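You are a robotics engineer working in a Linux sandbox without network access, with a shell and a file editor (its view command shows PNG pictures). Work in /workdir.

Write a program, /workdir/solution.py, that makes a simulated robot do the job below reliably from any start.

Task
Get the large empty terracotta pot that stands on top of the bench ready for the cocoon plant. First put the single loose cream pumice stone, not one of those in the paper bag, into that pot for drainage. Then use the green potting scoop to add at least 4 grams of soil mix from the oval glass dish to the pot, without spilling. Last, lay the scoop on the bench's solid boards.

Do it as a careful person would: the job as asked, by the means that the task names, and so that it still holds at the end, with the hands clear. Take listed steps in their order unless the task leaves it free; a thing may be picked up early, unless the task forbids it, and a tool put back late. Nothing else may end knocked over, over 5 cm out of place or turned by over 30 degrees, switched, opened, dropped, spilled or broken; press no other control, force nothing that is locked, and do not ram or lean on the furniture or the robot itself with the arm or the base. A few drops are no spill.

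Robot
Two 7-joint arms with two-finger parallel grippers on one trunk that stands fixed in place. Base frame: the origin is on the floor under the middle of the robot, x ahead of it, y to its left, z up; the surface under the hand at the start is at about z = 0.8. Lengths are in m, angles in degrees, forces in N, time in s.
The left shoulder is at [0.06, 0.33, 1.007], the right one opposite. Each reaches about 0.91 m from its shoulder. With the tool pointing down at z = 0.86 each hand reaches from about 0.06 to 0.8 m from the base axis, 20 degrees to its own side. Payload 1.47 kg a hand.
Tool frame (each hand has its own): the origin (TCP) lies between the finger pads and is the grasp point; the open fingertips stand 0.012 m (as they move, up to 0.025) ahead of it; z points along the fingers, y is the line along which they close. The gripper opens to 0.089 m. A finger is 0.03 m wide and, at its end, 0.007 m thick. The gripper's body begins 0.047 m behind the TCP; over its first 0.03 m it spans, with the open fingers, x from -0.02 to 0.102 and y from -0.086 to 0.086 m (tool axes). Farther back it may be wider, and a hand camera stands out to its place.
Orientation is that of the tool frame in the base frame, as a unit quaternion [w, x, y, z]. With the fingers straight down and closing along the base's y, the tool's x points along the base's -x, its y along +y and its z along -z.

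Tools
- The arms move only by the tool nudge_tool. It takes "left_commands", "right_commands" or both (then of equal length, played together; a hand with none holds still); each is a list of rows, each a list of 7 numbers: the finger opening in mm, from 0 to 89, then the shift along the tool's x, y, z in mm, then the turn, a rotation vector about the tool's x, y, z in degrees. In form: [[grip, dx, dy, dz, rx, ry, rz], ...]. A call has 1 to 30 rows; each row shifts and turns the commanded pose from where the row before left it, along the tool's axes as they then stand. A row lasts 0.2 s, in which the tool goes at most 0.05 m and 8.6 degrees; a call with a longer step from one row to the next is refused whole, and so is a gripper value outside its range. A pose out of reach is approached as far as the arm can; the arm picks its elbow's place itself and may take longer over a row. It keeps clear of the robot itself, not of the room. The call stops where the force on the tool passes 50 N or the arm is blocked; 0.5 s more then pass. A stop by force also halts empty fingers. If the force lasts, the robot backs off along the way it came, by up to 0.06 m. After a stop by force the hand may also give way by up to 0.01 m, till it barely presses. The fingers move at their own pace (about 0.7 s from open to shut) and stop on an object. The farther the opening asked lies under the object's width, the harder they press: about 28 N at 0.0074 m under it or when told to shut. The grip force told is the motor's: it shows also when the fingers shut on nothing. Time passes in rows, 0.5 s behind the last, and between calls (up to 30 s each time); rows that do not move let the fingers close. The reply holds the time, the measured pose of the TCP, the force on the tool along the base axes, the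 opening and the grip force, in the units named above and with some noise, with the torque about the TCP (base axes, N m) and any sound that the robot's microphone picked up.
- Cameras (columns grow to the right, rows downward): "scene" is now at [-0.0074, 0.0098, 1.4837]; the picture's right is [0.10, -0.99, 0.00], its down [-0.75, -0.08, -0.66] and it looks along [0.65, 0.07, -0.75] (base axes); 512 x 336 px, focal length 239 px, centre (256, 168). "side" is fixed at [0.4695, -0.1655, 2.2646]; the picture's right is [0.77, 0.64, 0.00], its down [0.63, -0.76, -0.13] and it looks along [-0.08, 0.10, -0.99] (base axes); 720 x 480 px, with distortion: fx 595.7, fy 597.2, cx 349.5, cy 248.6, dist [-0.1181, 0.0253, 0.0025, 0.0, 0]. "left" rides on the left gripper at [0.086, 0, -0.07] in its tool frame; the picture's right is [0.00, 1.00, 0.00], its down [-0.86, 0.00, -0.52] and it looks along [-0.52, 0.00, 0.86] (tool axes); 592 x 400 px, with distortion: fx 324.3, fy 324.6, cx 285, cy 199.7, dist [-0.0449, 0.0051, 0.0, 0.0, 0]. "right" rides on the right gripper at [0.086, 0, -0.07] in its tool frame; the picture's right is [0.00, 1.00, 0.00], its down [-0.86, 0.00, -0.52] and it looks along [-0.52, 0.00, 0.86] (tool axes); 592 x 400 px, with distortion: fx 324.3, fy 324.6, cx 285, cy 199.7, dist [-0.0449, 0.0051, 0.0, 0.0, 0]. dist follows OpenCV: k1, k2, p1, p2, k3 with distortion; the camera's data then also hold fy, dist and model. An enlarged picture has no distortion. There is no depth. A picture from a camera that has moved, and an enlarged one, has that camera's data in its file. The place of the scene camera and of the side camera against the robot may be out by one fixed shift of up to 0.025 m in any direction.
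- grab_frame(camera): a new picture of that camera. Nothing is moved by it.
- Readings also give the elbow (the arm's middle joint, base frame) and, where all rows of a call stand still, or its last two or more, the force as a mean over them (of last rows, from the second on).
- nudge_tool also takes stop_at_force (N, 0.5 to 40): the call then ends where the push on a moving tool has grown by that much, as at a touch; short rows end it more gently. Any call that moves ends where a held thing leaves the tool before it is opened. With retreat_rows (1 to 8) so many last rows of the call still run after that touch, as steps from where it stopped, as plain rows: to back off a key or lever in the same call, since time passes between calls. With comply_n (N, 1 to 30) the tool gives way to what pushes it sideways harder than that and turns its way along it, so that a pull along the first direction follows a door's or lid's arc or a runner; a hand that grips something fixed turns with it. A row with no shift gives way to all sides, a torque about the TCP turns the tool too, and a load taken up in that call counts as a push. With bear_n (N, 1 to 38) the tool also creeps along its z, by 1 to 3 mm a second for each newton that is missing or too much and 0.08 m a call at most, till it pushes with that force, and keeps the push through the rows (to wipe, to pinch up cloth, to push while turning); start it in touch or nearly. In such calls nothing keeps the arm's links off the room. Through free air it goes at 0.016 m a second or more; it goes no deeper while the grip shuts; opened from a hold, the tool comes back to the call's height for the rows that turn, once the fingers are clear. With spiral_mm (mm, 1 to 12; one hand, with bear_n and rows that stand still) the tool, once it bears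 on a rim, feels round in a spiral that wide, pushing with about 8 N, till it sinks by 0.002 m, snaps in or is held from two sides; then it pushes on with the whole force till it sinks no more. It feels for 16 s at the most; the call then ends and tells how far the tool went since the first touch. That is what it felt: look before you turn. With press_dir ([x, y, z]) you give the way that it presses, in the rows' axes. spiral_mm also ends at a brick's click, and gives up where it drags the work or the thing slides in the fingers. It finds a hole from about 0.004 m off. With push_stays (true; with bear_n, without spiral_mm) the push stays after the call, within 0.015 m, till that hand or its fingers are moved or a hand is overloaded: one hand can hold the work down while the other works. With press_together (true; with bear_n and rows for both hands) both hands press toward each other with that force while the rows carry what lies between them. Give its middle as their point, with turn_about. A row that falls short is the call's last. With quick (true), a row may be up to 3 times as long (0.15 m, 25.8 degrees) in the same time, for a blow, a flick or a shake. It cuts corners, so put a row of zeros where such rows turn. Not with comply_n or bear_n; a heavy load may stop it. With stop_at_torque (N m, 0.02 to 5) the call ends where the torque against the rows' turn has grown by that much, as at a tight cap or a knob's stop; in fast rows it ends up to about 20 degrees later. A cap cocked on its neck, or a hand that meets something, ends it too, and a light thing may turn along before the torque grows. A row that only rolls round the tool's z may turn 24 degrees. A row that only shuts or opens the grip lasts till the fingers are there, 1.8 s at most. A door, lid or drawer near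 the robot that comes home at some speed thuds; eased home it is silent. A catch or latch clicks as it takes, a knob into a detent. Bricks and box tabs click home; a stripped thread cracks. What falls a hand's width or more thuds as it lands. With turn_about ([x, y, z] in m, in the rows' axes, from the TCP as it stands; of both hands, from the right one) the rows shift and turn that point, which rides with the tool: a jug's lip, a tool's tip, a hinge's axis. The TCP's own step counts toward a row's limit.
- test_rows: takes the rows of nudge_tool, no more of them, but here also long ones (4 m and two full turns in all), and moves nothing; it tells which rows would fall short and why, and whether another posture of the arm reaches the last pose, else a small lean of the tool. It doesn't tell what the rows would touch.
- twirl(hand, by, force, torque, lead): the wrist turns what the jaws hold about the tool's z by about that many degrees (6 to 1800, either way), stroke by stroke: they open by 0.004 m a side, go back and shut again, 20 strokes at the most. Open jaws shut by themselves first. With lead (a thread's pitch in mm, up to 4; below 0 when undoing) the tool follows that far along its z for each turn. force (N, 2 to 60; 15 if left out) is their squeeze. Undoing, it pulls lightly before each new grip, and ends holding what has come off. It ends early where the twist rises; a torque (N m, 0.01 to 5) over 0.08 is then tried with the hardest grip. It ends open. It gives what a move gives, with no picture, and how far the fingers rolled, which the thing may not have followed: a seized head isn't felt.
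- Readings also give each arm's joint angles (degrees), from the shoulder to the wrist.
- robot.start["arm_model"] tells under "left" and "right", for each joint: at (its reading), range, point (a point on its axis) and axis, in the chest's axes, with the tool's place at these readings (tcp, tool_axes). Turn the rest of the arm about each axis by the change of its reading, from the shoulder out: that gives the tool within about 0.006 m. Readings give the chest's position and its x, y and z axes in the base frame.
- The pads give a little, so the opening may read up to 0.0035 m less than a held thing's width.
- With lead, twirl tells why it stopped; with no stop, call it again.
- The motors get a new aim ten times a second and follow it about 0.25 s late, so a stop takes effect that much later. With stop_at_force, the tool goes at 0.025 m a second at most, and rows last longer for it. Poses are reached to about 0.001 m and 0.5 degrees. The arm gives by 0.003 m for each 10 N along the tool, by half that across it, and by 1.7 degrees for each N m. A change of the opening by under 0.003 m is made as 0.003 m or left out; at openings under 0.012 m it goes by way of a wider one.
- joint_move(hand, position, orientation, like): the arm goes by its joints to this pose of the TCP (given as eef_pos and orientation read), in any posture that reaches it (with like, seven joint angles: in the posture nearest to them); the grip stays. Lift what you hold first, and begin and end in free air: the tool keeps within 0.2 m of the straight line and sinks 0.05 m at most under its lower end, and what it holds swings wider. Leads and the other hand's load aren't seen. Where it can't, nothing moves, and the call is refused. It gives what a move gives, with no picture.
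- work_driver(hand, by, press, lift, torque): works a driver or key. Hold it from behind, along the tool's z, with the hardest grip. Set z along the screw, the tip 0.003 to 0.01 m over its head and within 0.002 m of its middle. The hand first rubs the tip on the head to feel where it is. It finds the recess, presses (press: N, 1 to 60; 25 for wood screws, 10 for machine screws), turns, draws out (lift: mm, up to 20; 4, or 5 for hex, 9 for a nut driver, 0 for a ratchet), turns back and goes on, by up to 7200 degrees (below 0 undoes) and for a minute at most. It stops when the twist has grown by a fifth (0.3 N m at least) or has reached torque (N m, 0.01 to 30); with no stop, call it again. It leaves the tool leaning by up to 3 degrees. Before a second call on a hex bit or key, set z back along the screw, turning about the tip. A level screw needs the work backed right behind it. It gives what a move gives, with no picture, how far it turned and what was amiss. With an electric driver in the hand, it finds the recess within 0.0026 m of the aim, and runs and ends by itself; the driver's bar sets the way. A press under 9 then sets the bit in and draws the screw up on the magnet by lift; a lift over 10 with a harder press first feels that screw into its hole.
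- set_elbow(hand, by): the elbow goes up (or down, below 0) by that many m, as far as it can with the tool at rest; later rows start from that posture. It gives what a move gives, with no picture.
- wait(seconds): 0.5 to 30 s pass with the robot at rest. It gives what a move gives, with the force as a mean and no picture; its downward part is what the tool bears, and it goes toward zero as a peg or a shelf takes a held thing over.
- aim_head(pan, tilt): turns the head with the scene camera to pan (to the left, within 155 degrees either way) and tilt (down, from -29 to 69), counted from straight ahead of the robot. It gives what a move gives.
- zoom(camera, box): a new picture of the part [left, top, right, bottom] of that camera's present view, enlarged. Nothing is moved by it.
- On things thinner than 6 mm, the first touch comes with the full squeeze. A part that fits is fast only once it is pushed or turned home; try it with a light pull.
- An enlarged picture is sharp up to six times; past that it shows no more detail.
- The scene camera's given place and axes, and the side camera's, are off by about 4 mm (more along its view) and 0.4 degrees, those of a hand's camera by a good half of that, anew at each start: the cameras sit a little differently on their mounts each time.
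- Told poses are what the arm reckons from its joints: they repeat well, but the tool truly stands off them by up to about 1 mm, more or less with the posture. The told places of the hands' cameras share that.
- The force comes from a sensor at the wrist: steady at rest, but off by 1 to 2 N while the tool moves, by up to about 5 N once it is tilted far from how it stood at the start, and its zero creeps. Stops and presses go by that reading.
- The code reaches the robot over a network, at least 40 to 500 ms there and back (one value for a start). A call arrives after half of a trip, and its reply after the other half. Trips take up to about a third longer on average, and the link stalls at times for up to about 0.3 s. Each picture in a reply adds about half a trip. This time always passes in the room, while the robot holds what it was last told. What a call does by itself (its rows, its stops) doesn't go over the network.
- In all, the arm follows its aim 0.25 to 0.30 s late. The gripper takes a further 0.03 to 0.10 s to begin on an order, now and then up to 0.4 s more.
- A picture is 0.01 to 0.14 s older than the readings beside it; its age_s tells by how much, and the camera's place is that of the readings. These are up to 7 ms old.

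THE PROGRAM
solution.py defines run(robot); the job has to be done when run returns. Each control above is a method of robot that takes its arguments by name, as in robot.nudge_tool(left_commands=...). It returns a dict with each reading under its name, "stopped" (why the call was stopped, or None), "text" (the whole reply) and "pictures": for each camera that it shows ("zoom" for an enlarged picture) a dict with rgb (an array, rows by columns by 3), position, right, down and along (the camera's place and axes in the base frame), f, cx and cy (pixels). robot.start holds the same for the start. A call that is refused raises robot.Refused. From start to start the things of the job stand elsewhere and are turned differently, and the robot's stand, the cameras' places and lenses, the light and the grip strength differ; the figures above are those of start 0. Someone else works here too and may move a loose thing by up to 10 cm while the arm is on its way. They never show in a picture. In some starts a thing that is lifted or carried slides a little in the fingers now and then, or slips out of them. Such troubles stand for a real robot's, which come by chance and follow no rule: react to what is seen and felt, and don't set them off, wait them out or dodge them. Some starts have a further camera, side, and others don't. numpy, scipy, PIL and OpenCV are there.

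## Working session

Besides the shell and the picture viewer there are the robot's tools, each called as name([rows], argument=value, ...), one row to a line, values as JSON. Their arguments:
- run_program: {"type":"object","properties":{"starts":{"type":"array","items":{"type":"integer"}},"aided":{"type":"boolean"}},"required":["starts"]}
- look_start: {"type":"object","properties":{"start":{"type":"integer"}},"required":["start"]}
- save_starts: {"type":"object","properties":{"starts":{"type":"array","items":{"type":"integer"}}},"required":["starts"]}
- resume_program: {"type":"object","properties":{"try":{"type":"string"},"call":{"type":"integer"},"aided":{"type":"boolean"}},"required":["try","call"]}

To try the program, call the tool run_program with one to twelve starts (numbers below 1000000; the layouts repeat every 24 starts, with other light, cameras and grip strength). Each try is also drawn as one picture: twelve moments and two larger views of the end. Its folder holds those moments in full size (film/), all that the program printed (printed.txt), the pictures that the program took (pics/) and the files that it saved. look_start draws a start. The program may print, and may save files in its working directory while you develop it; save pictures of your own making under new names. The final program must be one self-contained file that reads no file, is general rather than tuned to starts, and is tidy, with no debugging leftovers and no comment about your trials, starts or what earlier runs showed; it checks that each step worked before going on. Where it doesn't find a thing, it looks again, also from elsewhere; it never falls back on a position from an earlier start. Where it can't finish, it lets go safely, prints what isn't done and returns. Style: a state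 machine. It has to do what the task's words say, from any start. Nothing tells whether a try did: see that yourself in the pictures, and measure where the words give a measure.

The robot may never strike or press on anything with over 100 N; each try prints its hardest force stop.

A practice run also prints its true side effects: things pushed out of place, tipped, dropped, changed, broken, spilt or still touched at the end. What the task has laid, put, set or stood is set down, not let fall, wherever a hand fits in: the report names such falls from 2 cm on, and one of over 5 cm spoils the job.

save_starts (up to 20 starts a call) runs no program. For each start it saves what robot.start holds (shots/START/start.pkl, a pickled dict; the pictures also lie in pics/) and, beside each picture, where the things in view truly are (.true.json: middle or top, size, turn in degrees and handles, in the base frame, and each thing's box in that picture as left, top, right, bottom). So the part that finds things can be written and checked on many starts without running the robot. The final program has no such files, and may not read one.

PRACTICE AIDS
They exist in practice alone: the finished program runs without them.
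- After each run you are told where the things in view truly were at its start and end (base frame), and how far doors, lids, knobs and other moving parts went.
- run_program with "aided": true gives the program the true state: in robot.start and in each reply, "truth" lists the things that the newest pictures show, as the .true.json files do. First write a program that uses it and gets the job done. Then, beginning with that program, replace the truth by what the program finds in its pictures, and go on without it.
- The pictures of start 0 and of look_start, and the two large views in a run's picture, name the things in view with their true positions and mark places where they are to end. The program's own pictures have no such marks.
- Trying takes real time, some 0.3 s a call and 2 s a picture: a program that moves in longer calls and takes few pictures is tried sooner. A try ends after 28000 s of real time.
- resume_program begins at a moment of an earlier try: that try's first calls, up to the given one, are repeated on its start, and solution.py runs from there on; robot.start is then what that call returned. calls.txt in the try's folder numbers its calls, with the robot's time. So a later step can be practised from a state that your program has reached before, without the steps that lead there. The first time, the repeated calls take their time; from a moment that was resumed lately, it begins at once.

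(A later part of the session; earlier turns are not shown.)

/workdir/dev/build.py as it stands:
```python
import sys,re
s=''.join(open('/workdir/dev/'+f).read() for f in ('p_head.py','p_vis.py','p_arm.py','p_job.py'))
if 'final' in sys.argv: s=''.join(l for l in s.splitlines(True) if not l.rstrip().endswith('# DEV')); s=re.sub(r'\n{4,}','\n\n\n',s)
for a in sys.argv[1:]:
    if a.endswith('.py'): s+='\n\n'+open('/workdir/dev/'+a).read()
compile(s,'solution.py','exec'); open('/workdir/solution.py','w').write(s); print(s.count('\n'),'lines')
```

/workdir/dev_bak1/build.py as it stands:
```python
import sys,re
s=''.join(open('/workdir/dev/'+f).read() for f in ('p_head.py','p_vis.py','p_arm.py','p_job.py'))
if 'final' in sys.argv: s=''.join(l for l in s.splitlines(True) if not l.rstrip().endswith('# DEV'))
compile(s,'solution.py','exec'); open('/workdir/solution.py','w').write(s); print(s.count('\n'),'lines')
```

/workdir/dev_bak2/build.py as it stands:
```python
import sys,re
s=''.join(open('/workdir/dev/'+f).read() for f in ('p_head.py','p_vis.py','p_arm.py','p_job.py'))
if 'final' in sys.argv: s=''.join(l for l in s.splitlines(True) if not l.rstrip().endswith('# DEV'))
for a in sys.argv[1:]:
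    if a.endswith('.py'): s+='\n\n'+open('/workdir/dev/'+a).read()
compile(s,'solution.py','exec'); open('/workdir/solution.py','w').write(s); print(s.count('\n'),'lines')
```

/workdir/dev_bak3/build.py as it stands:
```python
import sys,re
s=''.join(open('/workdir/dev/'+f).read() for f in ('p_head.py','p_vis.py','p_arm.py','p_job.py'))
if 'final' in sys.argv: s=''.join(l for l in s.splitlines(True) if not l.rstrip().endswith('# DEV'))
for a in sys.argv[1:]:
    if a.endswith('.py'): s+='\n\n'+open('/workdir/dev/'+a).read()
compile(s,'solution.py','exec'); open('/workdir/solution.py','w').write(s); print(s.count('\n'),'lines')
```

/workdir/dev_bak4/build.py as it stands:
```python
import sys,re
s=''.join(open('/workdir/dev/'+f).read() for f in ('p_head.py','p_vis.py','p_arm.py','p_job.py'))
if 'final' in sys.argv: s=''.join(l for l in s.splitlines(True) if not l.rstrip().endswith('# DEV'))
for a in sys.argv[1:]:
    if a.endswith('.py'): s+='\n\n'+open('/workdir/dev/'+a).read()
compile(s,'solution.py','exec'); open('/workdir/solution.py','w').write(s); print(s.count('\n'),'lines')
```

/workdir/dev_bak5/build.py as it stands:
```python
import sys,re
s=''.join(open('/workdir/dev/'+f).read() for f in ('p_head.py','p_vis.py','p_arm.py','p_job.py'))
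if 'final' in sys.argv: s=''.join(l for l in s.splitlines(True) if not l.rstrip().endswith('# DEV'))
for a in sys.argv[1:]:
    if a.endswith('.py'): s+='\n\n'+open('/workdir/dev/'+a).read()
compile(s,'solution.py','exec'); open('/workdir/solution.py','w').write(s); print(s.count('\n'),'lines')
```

run_program(starts=[444,445,446,447,448,449,450,451,452,453,454,455])

```text
start 444: the program ran to its end; ended at 188 s after 100 calls; force stops 0; side effects: none; picture: runs/052_start444/film.png
truly, at the start (base frame, m): pumice stone middle [0.409, 0.459, 0.811], turned 68.0 degrees; large terracotta pot middle [0.4, -0.1, 0.849], turned -90.0 degrees; green potting scoop middle [0.454, -0.341, 0.804], turned 82.0 degrees; oval glass dish middle [0.39, 0.15, 0.826], turned -90.0 degrees; potting bench top [0.46, 0.1, 0.8], turned -90.0 degrees; cream glazed pot middle [0.575, -0.285, 0.858], turned -90.0 degrees; shrivelled leaf middle [0.543, -0.132, 0.803], turned -55.0 degrees; sprung prong of the tweezer spoon middle [0.565, 0.311, 0.805], turned to -0.0 degrees (shut 0.0, open 15.0); cocoon plant leaf middle [0.583, 0.091, 0.805], turned -70.0 degrees; cocoon plant leaf middle [0.528, 0.022, 0.805], turned 40.0 degrees; tweezer spoon middle [0.581, 0.335, 0.805], turned 70.0 degrees; cocoon plant leaf middle [0.572, -0.053, 0.805], turned -140.0 degrees
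truly, at the end (base frame, m): pumice stone middle [0.371, -0.12, 0.815], turned -78.0 degrees; large terracotta pot middle [0.4, -0.1, 0.849], turned -90.0 degrees; green potting scoop middle [0.408, -0.372, 0.804], turned 60.0 degrees; oval glass dish middle [0.39, 0.15, 0.826], turned -90.0 degrees; potting bench top [0.46, 0.1, 0.8], turned -90.0 degrees; lid middle [0.6, 0.655, 0.894], turned -90.0 degrees; pebble cup middle [0.575, -0.445, 0.838], turned -90.0 degrees; fertiliser jar middle [0.6, 0.655, 0.849], turned -90.0 degrees; fertiliser saucer middle [0.625, 0.49, 0.809], turned -90.0 degrees; cream glazed pot middle [0.575, -0.285, 0.858], turned -90.0 degrees; tweezer spoon middle [0.581, 0.335, 0.805], turned 70.0 degrees; pot saucer middle [0.575, -0.66, 0.81], turned -90.0 degrees; sprung prong of the tweezer spoon middle [0.565, 0.311, 0.805], turned to -0.0 degrees (shut 0.0, open 15.0); moisture meter middle [0.675, -0.618, 0.813], turned -90.0 degrees
truly, parts that move: sprung prong of the tweezer spoon turns from 0 (shut) to 15 (open) degrees: -0 at the start, -0 to -0 on the way, -0 at the end; label drawer slides from 0 (shut) to 320 (open) mm: 0 at the start, 0 to 0 on the way, 0 at the end; kitchen scale tare button slides from 0 (shut) to 2 (open) mm: -0 at the start, -0 to -0 on the way, -0 at the end; tool drawer slides from 0 (shut) to 320 (open) mm: 0 at the start, 0 to 0 on the way, 0 at the end; cloth drawer slides from 0 (shut) to 320 (open) mm: 0 at the start, 0 to 0 on the way, 0 at the end
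Done: the stone and the soil mix are in the pot, and the scoop lies on the bench.

start 445: the program ran to its end; ended at 182 s after 100 calls; force stops 0; side effects: none; picture: runs/052_start445/film.png
truly, at the start (base frame, m): pumice stone middle [0.453, 0.336, 0.811], turned 171.0 degrees; large terracotta pot middle [0.339, -0.154, 0.849], turned -16.0 degrees; green potting scoop middle [0.353, -0.384, 0.804], turned 108.0 degrees; oval glass dish middle [0.39, 0.1, 0.826], turned -90.0 degrees; potting bench top [0.46, 0.05, 0.8], turned -90.0 degrees; shrivelled leaf middle [0.543, -0.182, 0.803], turned -55.0 degrees; cream glazed pot middle [0.575, -0.335, 0.858], turned -90.0 degrees; cocoon plant leaf middle [0.528, -0.028, 0.805], turned 40.0 degrees; cocoon plant leaf middle [0.572, -0.103, 0.805], turned -140.0 degrees
truly, at the end (base frame, m): pumice stone middle [0.358, -0.133, 0.815], turned 95.0 degrees; large terracotta pot middle [0.339, -0.154, 0.849], turned -16.0 degrees; green potting scoop middle [0.355, -0.384, 0.804], turned 60.0 degrees; oval glass dish middle [0.39, 0.1, 0.826], turned -90.0 degrees; potting bench top [0.46, 0.05, 0.8], turned -90.0 degrees; lid middle [0.6, 0.605, 0.894], turned -90.0 degrees; pebble cup middle [0.575, -0.495, 0.838], turned -90.0 degrees; fertiliser jar middle [0.6, 0.605, 0.849], turned -90.0 degrees; cream glazed pot middle [0.575, -0.335, 0.858], turned -90.0 degrees; fertiliser saucer middle [0.625, 0.44, 0.809], turned -90.0 degrees; kitchen scale tare button middle [0.509, 0.74, 0.819], slid to -0.0 (shut 0.0, open 0.002); moisture meter middle [0.675, -0.668, 0.813], turned -90.0 degrees; tweezer spoon middle [0.581, 0.285, 0.805], turned 70.0 degrees; pot saucer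 middle [0.575, -0.71, 0.81], turned -90.0 degrees; sprung prong of the tweezer spoon middle [0.565, 0.261, 0.805], turned to -0.0 degrees (shut 0.0, open 15.0)
truly, parts that move: sprung prong of the tweezer spoon turns from 0 (shut) to 15 (open) degrees: -0 at the start, -0 to -0 on the way, -0 at the end; tool drawer slides from 0 (shut) to 320 (open) mm: 0 at the start, 0 to 0 on the way, 0 at the end; kitchen scale tare button slides from 0 (shut) to 2 (open) mm: -0 at the start, -0 to -0 on the way, -0 at the end; label drawer slides from 0 (shut) to 320 (open) mm: 0 at the start, 0 to 0 on the way, 0 at the end; cloth drawer slides from 0 (shut) to 320 (open) mm: 0 at the start, 0 to 0 on the way, 0 at the end
Done: the stone and the soil mix are in the pot, and the scoop lies on the bench.

start 446: the program ran to its end; ended at 157 s after 90 calls; force stops 0; side effects: none; picture: runs/052_start446/film.png
truly, at the start (base frame, m): pumice stone middle [0.295, 0.269, 0.811], turned -150.0 degrees; large terracotta pot middle [0.467, -0.144, 0.849], turned -172.0 degrees; green potting scoop middle [0.333, -0.361, 0.804], turned 126.0 degrees; oval glass dish middle [0.44, 0.1, 0.826], turned -90.0 degrees; potting bench top [0.51, 0.05, 0.8], turned -90.0 degrees; cocoon plant leaf middle [0.578, -0.028, 0.805], turned 40.0 degrees; cocoon plant leaf middle [0.633, 0.041, 0.805], turned -70.0 degrees; sprung prong of the tweezer spoon middle [0.615, 0.261, 0.805], turned to -0.0 degrees (shut 0.0, open 15.0); tool drawer middle [0.466, 0.05, 0.705], slid to 0.0 (shut 0.0, open 0.32)
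truly, at the end (base frame, m): pumice stone middle [0.474, -0.139, 0.818], turned 128.0 degrees; large terracotta pot middle [0.467, -0.144, 0.849], turned -172.0 degrees; green potting scoop middle [0.382, -0.408, 0.804], turned 61.0 degrees; oval glass dish middle [0.44, 0.1, 0.826], turned -90.0 degrees; potting bench top [0.51, 0.05, 0.8], turned -90.0 degrees; lid middle [0.65, 0.605, 0.894], turned -90.0 degrees; pebble cup middle [0.625, -0.495, 0.838], turned -90.0 degrees; fertiliser jar middle [0.65, 0.605, 0.849], turned -90.0 degrees; cream glazed pot middle [0.625, -0.335, 0.858], turned -90.0 degrees; fertiliser saucer middle [0.675, 0.44, 0.809], turned -90.0 degrees; kitchen scale tare button middle [0.559, 0.74, 0.819], slid to -0.0 (shut 0.0, open 0.002)
truly, parts that move: sprung prong of the tweezer spoon turns from 0 (shut) to 15 (open) degrees: -0 at the start, -0 to -0 on the way, -0 at the end; tool drawer slides from 0 (shut) to 320 (open) mm: 0 at the start, 0 to 0 on the way, 0 at the end; kitchen scale tare button slides from 0 (shut) to 2 (open) mm: -0 at the start, -0 to -0 on the way, -0 at the end; label drawer slides from 0 (shut) to 320 (open) mm: 0 at the start, 0 to 0 on the way, 0 at the end; cloth drawer slides from 0 (shut) to 320 (open) mm: 0 at the start, 0 to 0 on the way, 0 at the end
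Done: the stone and the soil mix are in the pot, and the scoop lies on the bench.

start 447: the program ran to its end; ended at 237 s after 133 calls; force stops 0; side effects: none; picture: runs/052_start447/film.png
truly, at the start (base frame, m): pumice stone middle [0.344, 0.489, 0.811], turned 114.0 degrees; large terracotta pot middle [0.367, -0.191, 0.849], turned -164.0 degrees; green potting scoop middle [0.377, -0.441, 0.804], turned 141.0 degrees; oval glass dish middle [0.39, 0.1, 0.826], turned -90.0 degrees; potting bench top [0.46, 0.05, 0.8], turned -90.0 degrees; cream glazed pot middle [0.575, -0.335, 0.858], turned -90.0 degrees; shrivelled leaf middle [0.543, -0.182, 0.803], turned -55.0 degrees; cocoon plant leaf middle [0.528, -0.028, 0.805], turned 40.0 degrees
truly, at the end (base frame, m): pumice stone middle [0.372, -0.182, 0.818], turned -27.0 degrees; large terracotta pot middle [0.376, -0.183, 0.849], turned -167.0 degrees; green potting scoop middle [0.385, -0.443, 0.804], turned 60.0 degrees; oval glass dish middle [0.39, 0.1, 0.826], turned -90.0 degrees; potting bench top [0.46, 0.05, 0.8], turned -90.0 degrees; lid middle [0.6, 0.605, 0.894], turned -90.0 degrees; pebble cup middle [0.575, -0.495, 0.838], turned -90.0 degrees; fertiliser jar middle [0.6, 0.605, 0.849], turned -90.0 degrees; cream glazed pot middle [0.575, -0.335, 0.858], turned -90.0 degrees; fertiliser saucer middle [0.625, 0.44, 0.809], turned -90.0 degrees; kitchen scale tare button middle [0.509, 0.74, 0.819], slid to -0.0 (shut 0.0, open 0.002); moisture meter middle [0.675, -0.668, 0.813], turned -90.0 degrees; tweezer spoon middle [0.581, 0.285, 0.805], turned 70.0 degrees; pot saucer middle [0.575, -0.71, 0.81], turned -90.0 degrees; sprung prong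 of the tweezer spoon middle [0.565, 0.261, 0.805], turned to -0.0 degrees (shut 0.0, open 15.0)
truly, parts that move: kitchen scale tare button slides from 0 (shut) to 2 (open) mm: -0 at the start, -0 to -0 on the way, -0 at the end; sprung prong of the tweezer spoon turns from 0 (shut) to 15 (open) degrees: -0 at the start, -0 to -0 on the way, -0 at the end; label drawer slides from 0 (shut) to 320 (open) mm: 0 at the start, 0 to 0 on the way, 0 at the end; tool drawer slides from 0 (shut) to 320 (open) mm: 0 at the start, 0 to 0 on the way, 0 at the end; cloth drawer slides from 0 (shut) to 320 (open) mm: 0 at the start, 0 to 0 on the way, 0 at the end
dig: the right hand lost what it held
Done: the stone and the soil mix are in the pot, and the scoop lies on the bench.

start 448: the program ran to its end; ended at 139 s after 90 calls; force stops 0; side effects: none; picture: runs/052_start448/film.png
truly, at the start (base frame, m): pumice stone middle [0.569, 0.399, 0.811], turned -92.0 degrees; large terracotta pot middle [0.375, -0.146, 0.849], turned 30.0 degrees; green potting scoop middle [0.396, -0.35, 0.804], turned 40.0 degrees; oval glass dish middle [0.44, 0.15, 0.826], turned -90.0 degrees; potting bench top [0.51, 0.1, 0.8], turned -90.0 degrees; cocoon plant leaf middle [0.578, 0.022, 0.805], turned 40.0 degrees; cream glazed pot middle [0.625, -0.285, 0.858], turned -90.0 degrees; shrivelled leaf middle [0.593, -0.132, 0.803], turned -55.0 degrees; cocoon plant leaf middle [0.633, 0.091, 0.805], turned -70.0 degrees
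truly, at the end (base frame, m): pumice stone middle [0.383, -0.134, 0.818], turned -172.0 degrees; large terracotta pot middle [0.375, -0.146, 0.849], turned 30.0 degrees; green potting scoop middle [0.441, -0.38, 0.804], turned 60.0 degrees; oval glass dish middle [0.44, 0.15, 0.826], turned -90.0 degrees; potting bench top [0.51, 0.1, 0.8], turned -90.0 degrees; lid middle [0.65, 0.655, 0.894], turned -90.0 degrees; pebble cup middle [0.625, -0.445, 0.838], turned -90.0 degrees; fertiliser jar middle [0.65, 0.655, 0.849], turned -90.0 degrees; cream glazed pot middle [0.625, -0.285, 0.858], turned -90.0 degrees; fertiliser saucer middle [0.675, 0.49, 0.809], turned -90.0 degrees; pot saucer middle [0.625, -0.66, 0.81], turned -90.0 degrees; tweezer spoon middle [0.631, 0.335, 0.805], turned 70.0 degrees; sprung prong of the tweezer spoon middle [0.615, 0.311, 0.805], turned to -0.0 degrees (shut 0.0, open 15.0)
truly, parts that move: sprung prong of the tweezer spoon turns from 0 (shut) to 15 (open) degrees: -0 at the start, -0 to -0 on the way, -0 at the end; label drawer slides from 0 (shut) to 320 (open) mm: 0 at the start, 0 to 0 on the way, 0 at the end; tool drawer slides from 0 (shut) to 320 (open) mm: 0 at the start, 0 to 0 on the way, 0 at the end; cloth drawer slides from 0 (shut) to 320 (open) mm: 0 at the start, 0 to 0 on the way, 0 at the end
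Done: the stone and the soil mix are in the pot, and the scoop lies on the bench.

start 449: the program ran to its end; ended at 270 s after 169 calls; force stops 0; side effects: none; picture: runs/052_start449/film.png
truly, at the start (base frame, m): pumice stone middle [0.237, 0.481, 0.811], turned 87.0 degrees; large terracotta pot middle [0.34, -0.113, 0.849], turned 61.0 degrees; green potting scoop middle [0.456, -0.363, 0.804], turned -78.0 degrees; oval glass dish middle [0.39, 0.15, 0.826], turned -90.0 degrees; potting bench top [0.46, 0.1, 0.8], turned -90.0 degrees; cocoon plant leaf middle [0.528, 0.022, 0.805], turned 40.0 degrees; cocoon plant leaf middle [0.583, 0.091, 0.805], turned -70.0 degrees; cocoon plant leaf middle [0.572, -0.053, 0.805], turned -140.0 degrees; tool drawer middle [0.416, 0.1, 0.705], slid to 0.0 (shut 0.0, open 0.32); sprung prong of the tweezer spoon middle [0.565, 0.311, 0.805], turned to -0.0 degrees (shut 0.0, open 15.0); shrivelled leaf middle [0.543, -0.132, 0.803], turned -55.0 degrees; cream glazed pot middle [0.575, -0.285, 0.858], turned -90.0 degrees; tweezer spoon middle [0.581, 0.335, 0.805], turned 70.0 degrees
truly, at the end (base frame, m): pumice stone middle [0.318, -0.126, 0.815], turned -48.0 degrees; large terracotta pot middle [0.34, -0.113, 0.849], turned 61.0 degrees; green potting scoop middle [0.472, -0.364, 0.804], turned -75.0 degrees; oval glass dish middle [0.39, 0.15, 0.826], turned -90.0 degrees; potting bench top [0.46, 0.1, 0.8], turned -90.0 degrees; lid middle [0.6, 0.655, 0.894], turned -90.0 degrees; pebble cup middle [0.575, -0.445, 0.838], turned -90.0 degrees; fertiliser jar middle [0.6, 0.655, 0.849], turned -90.0 degrees; fertiliser saucer middle [0.625, 0.49, 0.809], turned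 -90.0 degrees; cream glazed pot middle [0.575, -0.285, 0.858], turned -90.0 degrees; tweezer spoon middle [0.581, 0.335, 0.805], turned 70.0 degrees; pot saucer middle [0.575, -0.66, 0.81], turned -90.0 degrees; sprung prong of the tweezer spoon middle [0.565, 0.311, 0.805], turned to -0.0 degrees (shut 0.0, open 15.0); moisture meter middle [0.675, -0.618, 0.813], turned -90.0 degrees
truly, parts that move: tool drawer slides from 0 (shut) to 320 (open) mm: 0 at the start, 0 to 0 on the way, 0 at the end; sprung prong of the tweezer spoon turns from 0 (shut) to 15 (open) degrees: -0 at the start, -0 to -0 on the way, -0 at the end; label drawer slides from 0 (shut) to 320 (open) mm: 0 at the start, 0 to 0 on the way, 0 at the end; kitchen scale tare button slides from 0 (shut) to 2 (open) mm: -0 at the start, -0 to -0 on the way, -0 at the end; cloth drawer slides from 0 (shut) to 320 (open) mm: 0 at the start, 0 to 0 on the way, 0 at the end
fetch_scoop: the right hand lost what it held
fetch_scoop: the right hand lost what it held
fetch_scoop: the right hand lost what it held
fetch_scoop: the right hand lost what it held
fetch_scoop: the right hand lost what it held
fetch_scoop: the right hand lost what it held
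fetch_scoop: the right hand lost what it held
fetch_scoop: the right hand lost what it held
Not done: the pot is not seen to hold 4 g of soil mix; the scoop has not been laid on the boards.

start 450: the program ran to its end; ended at 176 s after 90 calls; force stops 0; side effects: none; picture: runs/052_start450/film.png
truly, at the start (base frame, m): pumice stone middle [0.512, 0.345, 0.811], turned 18.0 degrees; large terracotta pot middle [0.312, -0.162, 0.849], turned 148.0 degrees; green potting scoop middle [0.421, -0.35, 0.804], turned -53.0 degrees; oval glass dish middle [0.39, 0.1, 0.826], turned -90.0 degrees; potting bench top [0.46, 0.05, 0.8], turned -90.0 degrees; shrivelled leaf middle [0.543, -0.182, 0.803], turned -55.0 degrees; cocoon plant leaf middle [0.528, -0.028, 0.805], turned 40.0 degrees; cream glazed pot middle [0.575, -0.335, 0.858], turned -90.0 degrees; cocoon plant leaf middle [0.583, 0.041, 0.805], turned -70.0 degrees; cocoon plant leaf middle [0.572, -0.103, 0.805], turned -140.0 degrees; sprung prong of the tweezer spoon middle [0.565, 0.261, 0.805], turned to -0.0 degrees (shut 0.0, open 15.0)
truly, at the end (base frame, m): pumice stone middle [0.317, -0.135, 0.816], turned 48.0 degrees; large terracotta pot middle [0.312, -0.162, 0.849], turned 148.0 degrees; green potting scoop middle [0.418, -0.351, 0.804], turned 60.0 degrees; oval glass dish middle [0.39, 0.1, 0.826], turned -90.0 degrees; potting bench top [0.46, 0.05, 0.8], turned -90.0 degrees; lid middle [0.6, 0.605, 0.894], turned -90.0 degrees; pebble cup middle [0.575, -0.495, 0.838], turned -90.0 degrees; fertiliser jar middle [0.6, 0.605, 0.849], turned -90.0 degrees; cream glazed pot middle [0.575, -0.335, 0.858], turned -90.0 degrees; fertiliser saucer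 middle [0.625, 0.44, 0.809], turned -90.0 degrees; kitchen scale tare button middle [0.509, 0.74, 0.819], slid to -0.0 (shut 0.0, open 0.002); moisture meter middle [0.675, -0.668, 0.813], turned -90.0 degrees; tweezer spoon middle [0.581, 0.285, 0.805], turned 70.0 degrees; pot saucer middle [0.575, -0.71, 0.81], turned -90.0 degrees; sprung prong of the tweezer spoon middle [0.565, 0.261, 0.805], turned to -0.0 degrees (shut 0.0, open 15.0)
truly, parts that move: sprung prong of the tweezer spoon turns from 0 (shut) to 15 (open) degrees: -0 at the start, -0 to -0 on the way, -0 at the end; kitchen scale tare button slides from 0 (shut) to 2 (open) mm: -0 at the start, -0 to -0 on the way, -0 at the end; label drawer slides from 0 (shut) to 320 (open) mm: 0 at the start, 0 to 0 on the way, 0 at the end; tool drawer slides from 0 (shut) to 320 (open) mm: 0 at the start, 0 to 0 on the way, 0 at the end; cloth drawer slides from 0 (shut) to 320 (open) mm: 0 at the start, 0 to 0 on the way, 0 at the end
Done: the stone and the soil mix are in the pot, and the scoop lies on the bench.

start 451: the program ran to its end; ended at 150 s after 90 calls; force stops 0; side effects: none; picture: runs/052_start451/film.png
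truly, at the start (base frame, m): pumice stone middle [0.259, 0.318, 0.811], turned 108.0 degrees; large terracotta pot middle [0.431, -0.169, 0.849], turned -178.0 degrees; green potting scoop middle [0.414, -0.433, 0.804], turned 106.0 degrees; oval glass dish middle [0.346, 0.112, 0.826], turned 101.0 degrees; potting bench top [0.46, 0.05, 0.8], turned -90.0 degrees; cocoon plant leaf middle [0.528, -0.028, 0.805], turned 40.0 degrees; cream glazed pot middle [0.575, -0.335, 0.858], turned -90.0 degrees
truly, at the end (base frame, m): pumice stone middle [0.458, -0.16, 0.818], turned 16.0 degrees; large terracotta pot middle [0.431, -0.169, 0.849], turned -178.0 degrees; green potting scoop middle [0.404, -0.434, 0.804], turned 60.0 degrees; oval glass dish middle [0.346, 0.112, 0.826], turned 101.0 degrees; potting bench top [0.46, 0.05, 0.8], turned -90.0 degrees; lid middle [0.6, 0.605, 0.894], turned -90.0 degrees; pebble cup middle [0.575, -0.495, 0.838], turned -90.0 degrees; fertiliser jar middle [0.6, 0.605, 0.849], turned -90.0 degrees; cream glazed pot middle [0.575, -0.335, 0.858], turned -90.0 degrees; fertiliser saucer middle [0.625, 0.44, 0.809], turned -90.0 degrees; kitchen scale tare button middle [0.509, 0.74, 0.819], slid to -0.0 (shut 0.0, open 0.002); tweezer spoon middle [0.581, 0.285, 0.805], turned 70.0 degrees; moisture meter middle [0.675, -0.668, 0.813], turned -90.0 degrees; pot saucer middle [0.575, -0.71, 0.81], turned -90.0 degrees; sprung prong of the tweezer spoon middle [0.565, 0.261, 0.805], turned to -0.0 degrees (shut 0.0, open 15.0)
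truly, parts that move: sprung prong of the tweezer spoon turns from 0 (shut) to 15 (open) degrees: -0 at the start, -0 to -0 on the way, -0 at the end; tool drawer slides from 0 (shut) to 320 (open) mm: 0 at the start, 0 to 0 on the way, 0 at the end; kitchen scale tare button slides from 0 (shut) to 2 (open) mm: -0 at the start, -0 to -0 on the way, -0 at the end; label drawer slides from 0 (shut) to 320 (open) mm: 0 at the start, 0 to 0 on the way, 0 at the end; cloth drawer slides from 0 (shut) to 320 (open) mm: 0 at the start, 0 to 0 on the way, 0 at the end
Done: the stone and the soil mix are in the pot, and the scoop lies on the bench.

start 452: the program ran to its end; ended at 147 s after 90 calls; force stops 0; side effects: none; picture: runs/052_start452/film.png
truly, at the start (base frame, m): pumice stone middle [0.292, 0.507, 0.811], turned 119.0 degrees; large terracotta pot middle [0.295, -0.152, 0.849], turned 178.0 degrees; green potting scoop middle [0.344, -0.291, 0.804], turned -12.0 degrees; oval glass dish middle [0.39, 0.1, 0.826], turned -90.0 degrees; potting bench top [0.46, 0.05, 0.8], turned -90.0 degrees; shrivelled leaf middle [0.543, -0.182, 0.803], turned -55.0 degrees; cream glazed pot middle [0.575, -0.335, 0.858], turned -90.0 degrees; cocoon plant leaf middle [0.528, -0.028, 0.805], turned 40.0 degrees; cocoon plant leaf middle [0.572, -0.103, 0.805], turned -140.0 degrees; sprung prong of the tweezer spoon middle [0.565, 0.261, 0.805], turned to -0.0 degrees (shut 0.0, open 15.0); cocoon plant leaf middle [0.583, 0.041, 0.805], turned -70.0 degrees; tweezer spoon middle [0.581, 0.285, 0.805], turned 70.0 degrees
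truly, at the end (base frame, m): pumice stone middle [0.297, -0.158, 0.818], turned 118.0 degrees; large terracotta pot middle [0.295, -0.152, 0.849], turned 178.0 degrees; green potting scoop middle [0.36, -0.307, 0.804], turned 60.0 degrees; oval glass dish middle [0.39, 0.1, 0.826], turned -90.0 degrees; potting bench top [0.46, 0.05, 0.8], turned -90.0 degrees; lid middle [0.6, 0.605, 0.894], turned -90.0 degrees; pebble cup middle [0.575, -0.495, 0.838], turned -90.0 degrees; fertiliser jar middle [0.6, 0.605, 0.849], turned -90.0 degrees; cream glazed pot middle [0.575, -0.335, 0.858], turned -90.0 degrees; fertiliser saucer middle [0.625, 0.44, 0.809], turned -90.0 degrees; kitchen scale tare button middle [0.509, 0.74, 0.819], slid to -0.0 (shut 0.0, open 0.002); moisture meter middle [0.675, -0.668, 0.813], turned -90.0 degrees; tweezer spoon middle [0.581, 0.285, 0.805], turned 70.0 degrees; pot saucer middle [0.575, -0.71, 0.81], turned -90.0 degrees; sprung prong of the tweezer spoon middle [0.565, 0.261, 0.805], turned to -0.0 degrees (shut 0.0, open 15.0)
truly, parts that move: sprung prong of the tweezer spoon turns from 0 (shut) to 15 (open) degrees: -0 at the start, -0 to -0 on the way, -0 at the end; kitchen scale tare button slides from 0 (shut) to 2 (open) mm: -0 at the start, -0 to -0 on the way, -0 at the end; label drawer slides from 0 (shut) to 320 (open) mm: 0 at the start, 0 to 0 on the way, 0 at the end; tool drawer slides from 0 (shut) to 320 (open) mm: 0 at the start, 0 to 0 on the way, 0 at the end; cloth drawer slides from 0 (shut) to 320 (open) mm: 0 at the start, 0 to 0 on the way, 0 at the end
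Done: the stone and the soil mix are in the pot, and the scoop lies on the bench.

start 453: the program ran to its end; ended at 141 s after 90 calls; force stops 0; side effects: none; picture: runs/052_start453/film.png
truly, at the start (base frame, m): pumice stone middle [0.301, 0.503, 0.811], turned 88.0 degrees; large terracotta pot middle [0.409, -0.197, 0.849], turned 39.0 degrees; green potting scoop middle [0.286, -0.397, 0.804], turned 57.0 degrees; oval glass dish middle [0.353, 0.151, 0.826], turned -93.0 degrees; potting bench top [0.46, 0.05, 0.8], turned -90.0 degrees; cocoon plant leaf middle [0.528, -0.028, 0.805], turned 40.0 degrees; cocoon plant leaf middle [0.583, 0.041, 0.805], turned -70.0 degrees; sprung prong of the tweezer spoon middle [0.565, 0.261, 0.805], turned to -0.0 degrees (shut 0.0, open 15.0); tweezer spoon middle [0.581, 0.285, 0.805], turned 70.0 degrees; tool drawer middle [0.416, 0.05, 0.705], slid to 0.0 (shut 0.0, open 0.32); cocoon plant leaf middle [0.572, -0.103, 0.805], turned -140.0 degrees
truly, at the end (base frame, m): pumice stone middle [0.382, -0.209, 0.816], turned -143.0 degrees; large terracotta pot middle [0.409, -0.197, 0.849], turned 39.0 degrees; green potting scoop middle [0.331, -0.412, 0.804], turned 60.0 degrees; oval glass dish middle [0.353, 0.151, 0.826], turned -93.0 degrees; potting bench top [0.46, 0.05, 0.8], turned -90.0 degrees; lid middle [0.6, 0.605, 0.894], turned -90.0 degrees; pebble cup middle [0.575, -0.495, 0.838], turned -90.0 degrees; fertiliser jar middle [0.6, 0.605, 0.849], turned -90.0 degrees; cream glazed pot middle [0.575, -0.335, 0.858], turned -90.0 degrees; fertiliser saucer middle [0.625, 0.44, 0.809], turned -90.0 degrees; kitchen scale tare button middle [0.509, 0.74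, 0.819], slid to -0.0 (shut 0.0, open 0.002); moisture meter middle [0.675, -0.668, 0.813], turned -90.0 degrees; tweezer spoon middle [0.581, 0.285, 0.805], turned 70.0 degrees; pot saucer middle [0.575, -0.71, 0.81], turned -90.0 degrees; sprung prong of the tweezer spoon middle [0.565, 0.261, 0.805], turned to -0.0 degrees (shut 0.0, open 15.0)
truly, parts that move: sprung prong of the tweezer spoon turns from 0 (shut) to 15 (open) degrees: -0 at the start, -0 to -0 on the way, -0 at the end; tool drawer slides from 0 (shut) to 320 (open) mm: 0 at the start, 0 to 0 on the way, 0 at the end; kitchen scale tare button slides from 0 (shut) to 2 (open) mm: -0 at the start, -0 to -0 on the way, -0 at the end; label drawer slides from 0 (shut) to 320 (open) mm: 0 at the start, 0 to 0 on the way, 0 at the end; cloth drawer slides from 0 (shut) to 320 (open) mm: 0 at the start, 0 to 0 on the way, 0 at the end
Done: the stone and the soil mix are in the pot, and the scoop lies on the bench.

start 454: the program ran to its end; ended at 176 s after 90 calls; force stops 0; side effects: none; picture: runs/052_start454/film.png
truly, at the start (base frame, m): pumice stone middle [0.521, 0.513, 0.811], turned 36.0 degrees; large terracotta pot middle [0.4, -0.15, 0.849], turned -90.0 degrees; green potting scoop middle [0.321, -0.328, 0.804], turned -20.0 degrees; oval glass dish middle [0.39, 0.1, 0.826], turned -90.0 degrees; potting bench top [0.46, 0.05, 0.8], turned -90.0 degrees; sprung prong of the tweezer spoon middle [0.565, 0.261, 0.805], turned to -0.0 degrees (shut 0.0, open 15.0); shrivelled leaf middle [0.543, -0.182, 0.803], turned -55.0 degrees; cocoon plant leaf middle [0.528, -0.028, 0.805], turned 40.0 degrees; cocoon plant leaf middle [0.583, 0.041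, 0.805], turned -70.0 degrees; cream glazed pot middle [0.575, -0.335, 0.858], turned -90.0 degrees; tweezer spoon middle [0.581, 0.285, 0.805], turned 70.0 degrees; cocoon plant leaf middle [0.572, -0.103, 0.805], turned -140.0 degrees; tool drawer middle [0.416, 0.05, 0.705], slid to 0.0 (shut 0.0, open 0.32)
truly, at the end (base frame, m): pumice stone middle [0.411, -0.158, 0.818], turned -89.0 degrees; large terracotta pot middle [0.4, -0.15, 0.849], turned -90.0 degrees; green potting scoop middle [0.366, -0.386, 0.804], turned 60.0 degrees; oval glass dish middle [0.39, 0.1, 0.826], turned -90.0 degrees; potting bench top [0.46, 0.05, 0.8], turned -90.0 degrees; lid middle [0.6, 0.605, 0.894], turned -90.0 degrees; pebble cup middle [0.575, -0.495, 0.838], turned -90.0 degrees; fertiliser jar middle [0.6, 0.605, 0.849], turned -90.0 degrees; cream glazed pot middle [0.575, -0.335, 0.858], turned -90.0 degrees; fertiliser saucer middle [0.625, 0.44, 0.809], turned -90.0 degrees; kitchen scale tare button middle [0.509, 0.74, 0.819], slid to -0.0 (shut 0.0, open 0.002); moisture meter middle [0.675, -0.668, 0.813], turned -90.0 degrees; tweezer spoon middle [0.581, 0.285, 0.805], turned 70.0 degrees; pot saucer middle [0.575, -0.71, 0.81], turned -90.0 degrees; sprung prong of the tweezer spoon middle [0.565, 0.261, 0.805], turned to -0.0 degrees (shut 0.0, open 15.0)
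truly, parts that move: sprung prong of the tweezer spoon turns from 0 (shut) to 15 (open) degrees: -0 at the start, -0 to -0 on the way, -0 at the end; tool drawer slides from 0 (shut) to 320 (open) mm: 0 at the start, 0 to 0 on the way, 0 at the end; kitchen scale tare button slides from 0 (shut) to 2 (open) mm: -0 at the start, -0 to -0 on the way, -0 at the end; label drawer slides from 0 (shut) to 320 (open) mm: 0 at the start, 0 to 0 on the way, 0 at the end; cloth drawer slides from 0 (shut) to 320 (open) mm: 0 at the start, 0 to 0 on the way, 0 at the end
Done: the stone and the soil mix are in the pot, and the scoop lies on the bench.

start 455: the program ran to its end; ended at 176 s after 90 calls; force stops 0; side effects: none; picture: runs/052_start455/film.png
truly, at the start (base frame, m): pumice stone middle [0.463, 0.383, 0.811], turned 78.0 degrees; large terracotta pot middle [0.361, -0.157, 0.849], turned 166.0 degrees; green potting scoop middle [0.346, -0.367, 0.804], turned 33.0 degrees; oval glass dish middle [0.44, 0.1, 0.826], turned -90.0 degrees; potting bench top [0.51, 0.05, 0.8], turned -90.0 degrees; cocoon plant leaf middle [0.578, -0.028, 0.805], turned 40.0 degrees
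truly, at the end (base frame, m): pumice stone middle [0.383, -0.156, 0.819], turned 83.0 degrees; large terracotta pot middle [0.361, -0.157, 0.849], turned 166.0 degrees; green potting scoop middle [0.392, -0.426, 0.804], turned 60.0 degrees; oval glass dish middle [0.44, 0.1, 0.826], turned -90.0 degrees; potting bench top [0.51, 0.05, 0.8], turned -90.0 degrees; lid middle [0.65, 0.605, 0.894], turned -90.0 degrees; pebble cup middle [0.625, -0.495, 0.838], turned -90.0 degrees; fertiliser jar middle [0.65, 0.605, 0.849], turned -90.0 degrees; cream glazed pot middle [0.625, -0.335, 0.858], turned -90.0 degrees; fertiliser saucer middle [0.675, 0.44, 0.809], turned -90.0 degrees; kitchen scale tare button middle [0.559, 0.74, 0.819], slid to -0.0 (shut 0.0, open 0.002)
truly, parts that move: kitchen scale tare button slides from 0 (shut) to 2 (open) mm: -0 at the start, -0 to -0 on the way, -0 at the end; sprung prong of the tweezer spoon turns from 0 (shut) to 15 (open) degrees: -0 at the start, -0 to -0 on the way, -0 at the end; label drawer slides from 0 (shut) to 320 (open) mm: 0 at the start, 0 to 0 on the way, 0 at the end; tool drawer slides from 0 (shut) to 320 (open) mm: 0 at the start, 0 to 0 on the way, 0 at the end; cloth drawer slides from 0 (shut) to 320 (open) mm: 0 at the start, 0 to 0 on the way, 0 at the end
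Done: the stone and the soil mix are in the pot, and the scoop lies on the bench.
```

```bash
cd /workdir/dev; python build.py; cd ..; R=runs/052_start449; ls $R/pics | grep png | tr '\n' ' '; ls $R/film
```

```text
1318 lines
000_left.png 000_right.png 000_scene.png 000_side.png 005_scene.png 007_right.png 010_scene.png 011_zoom.png 015_left.png 021_left.png 023_left.png 033_left.png 045_left.png 046_left.png 050_scene.png 053_right.png 056_right.png 070_scene.png 073_right.png 076_right.png 090_scene.png 093_right.png 096_right.png 111_scene.png 114_right.png 116_right.png 129_scene.png 132_right.png 134_right.png 147_scene.png 150_right.png 152_right.png 165_scene.png 168_right.png 170_right.png 183_scene.png 186_right.png 188_right.png 200_scene.png 00_0s.png
01_13s.png
02_35s.png
03_57s.png
04_74s.png
05_96s.png
06_111s.png
07_138s.png
08_164s.png
09_201s.png
10_241s.png
11_270s.png
```

run_program(starts=[449,447])

```text
start 449: the program ran to its end; ended at 305 s after 195 calls; force stops 0; side effects: none; picture: runs/053_start449/film.png
truly, at the start (base frame, m): pumice stone middle [0.237, 0.481, 0.811], turned 87.0 degrees; large terracotta pot middle [0.34, -0.113, 0.849], turned 61.0 degrees; green potting scoop middle [0.456, -0.363, 0.804], turned -78.0 degrees; oval glass dish middle [0.39, 0.15, 0.826], turned -90.0 degrees; potting bench top [0.46, 0.1, 0.8], turned -90.0 degrees; cocoon plant leaf middle [0.528, 0.022, 0.805], turned 40.0 degrees; cocoon plant leaf middle [0.583, 0.091, 0.805], turned -70.0 degrees; cocoon plant leaf middle [0.572, -0.053, 0.805], turned -140.0 degrees; tool drawer middle [0.416, 0.1, 0.705], slid to 0.0 (shut 0.0, open 0.32); sprung prong of the tweezer spoon middle [0.565, 0.311,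 0.805], turned to -0.0 degrees (shut 0.0, open 15.0); shrivelled leaf middle [0.543, -0.132, 0.803], turned -55.0 degrees; cream glazed pot middle [0.575, -0.285, 0.858], turned -90.0 degrees; tweezer spoon middle [0.581, 0.335, 0.805], turned 70.0 degrees
truly, at the end (base frame, m): pumice stone middle [0.309, -0.117, 0.815], turned -144.0 degrees; large terracotta pot middle [0.34, -0.113, 0.849], turned 61.0 degrees; green potting scoop middle [0.431, -0.363, 0.804], turned 90.0 degrees; oval glass dish middle [0.39, 0.15, 0.826], turned -90.0 degrees; potting bench top [0.46, 0.1, 0.8], turned -90.0 degrees; lid middle [0.6, 0.655, 0.894], turned -90.0 degrees; pebble cup middle [0.575, -0.445, 0.838], turned -90.0 degrees; fertiliser jar middle [0.6, 0.655, 0.849], turned -90.0 degrees; fertiliser saucer middle [0.625, 0.49, 0.809], turned -90.0 degrees; cream glazed pot middle [0.575, -0.285, 0.858], turned -90.0 degrees; tweezer spoon middle [0.581, 0.335, 0.805], turned 70.0 degrees; pot saucer middle [0.575, -0.66, 0.81], turned -90.0 degrees; sprung prong of the tweezer spoon middle [0.565, 0.311, 0.805], turned to -0.0 degrees (shut 0.0, open 15.0); moisture meter middle [0.675, -0.618, 0.813], turned -90.0 degrees
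truly, parts that move: tool drawer slides from 0 (shut) to 320 (open) mm: 0 at the start, 0 to 0 on the way, 0 at the end; sprung prong of the tweezer spoon turns from 0 (shut) to 15 (open) degrees: -0 at the start, -0 to -0 on the way, -0 at the end; kitchen scale tare button slides from 0 (shut) to 2 (open) mm: -0 at the start, -0 to -0 on the way, -0 at the end; label drawer slides from 0 (shut) to 320 (open) mm: 0 at the start, 0 to 0 on the way, 0 at the end; cloth drawer slides from 0 (shut) to 320 (open) mm: 0 at the start, 0 to 0 on the way, 0 at the end
size_stone: the stone is not where it seemed to be
fetch_scoop: the right hand lost what it held
fetch_scoop: the right hand lost what it held
fetch_scoop: the right hand lost what it held
fetch_scoop: the right hand lost what it held
soil area 32.2 poured 14.2 {'survey': 7, 'find_stone': 2, 'size_stone': 2, 'recover': 5, 'pick_scoop': 6, 'fetch_scoop': 5, 'lay_scoop': 2}
Done: the stone and the soil mix are in the pot, and the scoop lies on the bench.

start 447: the program ran to its end; ended at 166 s after 90 calls; force stops 0; side effects: none; picture: runs/053_start447/film.png
truly, at the start (base frame, m): pumice stone middle [0.344, 0.489, 0.811], turned 114.0 degrees; large terracotta pot middle [0.367, -0.191, 0.849], turned -164.0 degrees; green potting scoop middle [0.377, -0.441, 0.804], turned 141.0 degrees; oval glass dish middle [0.39, 0.1, 0.826], turned -90.0 degrees; potting bench top [0.46, 0.05, 0.8], turned -90.0 degrees; cream glazed pot middle [0.575, -0.335, 0.858], turned -90.0 degrees; shrivelled leaf middle [0.543, -0.182, 0.803], turned -55.0 degrees; cocoon plant leaf middle [0.528, -0.028, 0.805], turned 40.0 degrees
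truly, at the end (base frame, m): pumice stone middle [0.342, -0.181, 0.818], turned 120.0 degrees; large terracotta pot middle [0.367, -0.191, 0.849], turned -164.0 degrees; green potting scoop middle [0.384, -0.444, 0.804], turned 60.0 degrees; oval glass dish middle [0.39, 0.1, 0.826], turned -90.0 degrees; potting bench top [0.46, 0.05, 0.8], turned -90.0 degrees; lid middle [0.6, 0.605, 0.894], turned -90.0 degrees; pebble cup middle [0.575, -0.495, 0.838], turned -90.0 degrees; fertiliser jar middle [0.6, 0.605, 0.849], turned -90.0 degrees; cream glazed pot middle [0.575, -0.335, 0.858], turned -90.0 degrees; fertiliser saucer middle [0.625, 0.44, 0.809], turned -90.0 degrees; kitchen scale tare button middle [0.509, 0.74, 0.819], slid to -0.0 (shut 0.0, open 0.002); moisture meter middle [0.675, -0.668, 0.813], turned -90.0 degrees; tweezer spoon middle [0.581, 0.285, 0.805], turned 70.0 degrees; pot saucer middle [0.575, -0.71, 0.81], turned -90.0 degrees; sprung prong of the tweezer spoon middle [0.565, 0.261, 0.805], turned to -0.0 degrees (shut 0.0, open 15.0)
truly, parts that move: kitchen scale tare button slides from 0 (shut) to 2 (open) mm: -0 at the start, -0 to -0 on the way, -0 at the end; sprung prong of the tweezer spoon turns from 0 (shut) to 15 (open) degrees: -0 at the start, -0 to -0 on the way, -0 at the end; label drawer slides from 0 (shut) to 320 (open) mm: 0 at the start, 0 to 0 on the way, 0 at the end; tool drawer slides from 0 (shut) to 320 (open) mm: 0 at the start, 0 to 0 on the way, 0 at the end; cloth drawer slides from 0 (shut) to 320 (open) mm: 0 at the start, 0 to 0 on the way, 0 at the end
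soil area 36.3 poured 11.9 {'survey': 2}
Done: the stone and the soil mix are in the pot, and the scoop lies on the bench.
```

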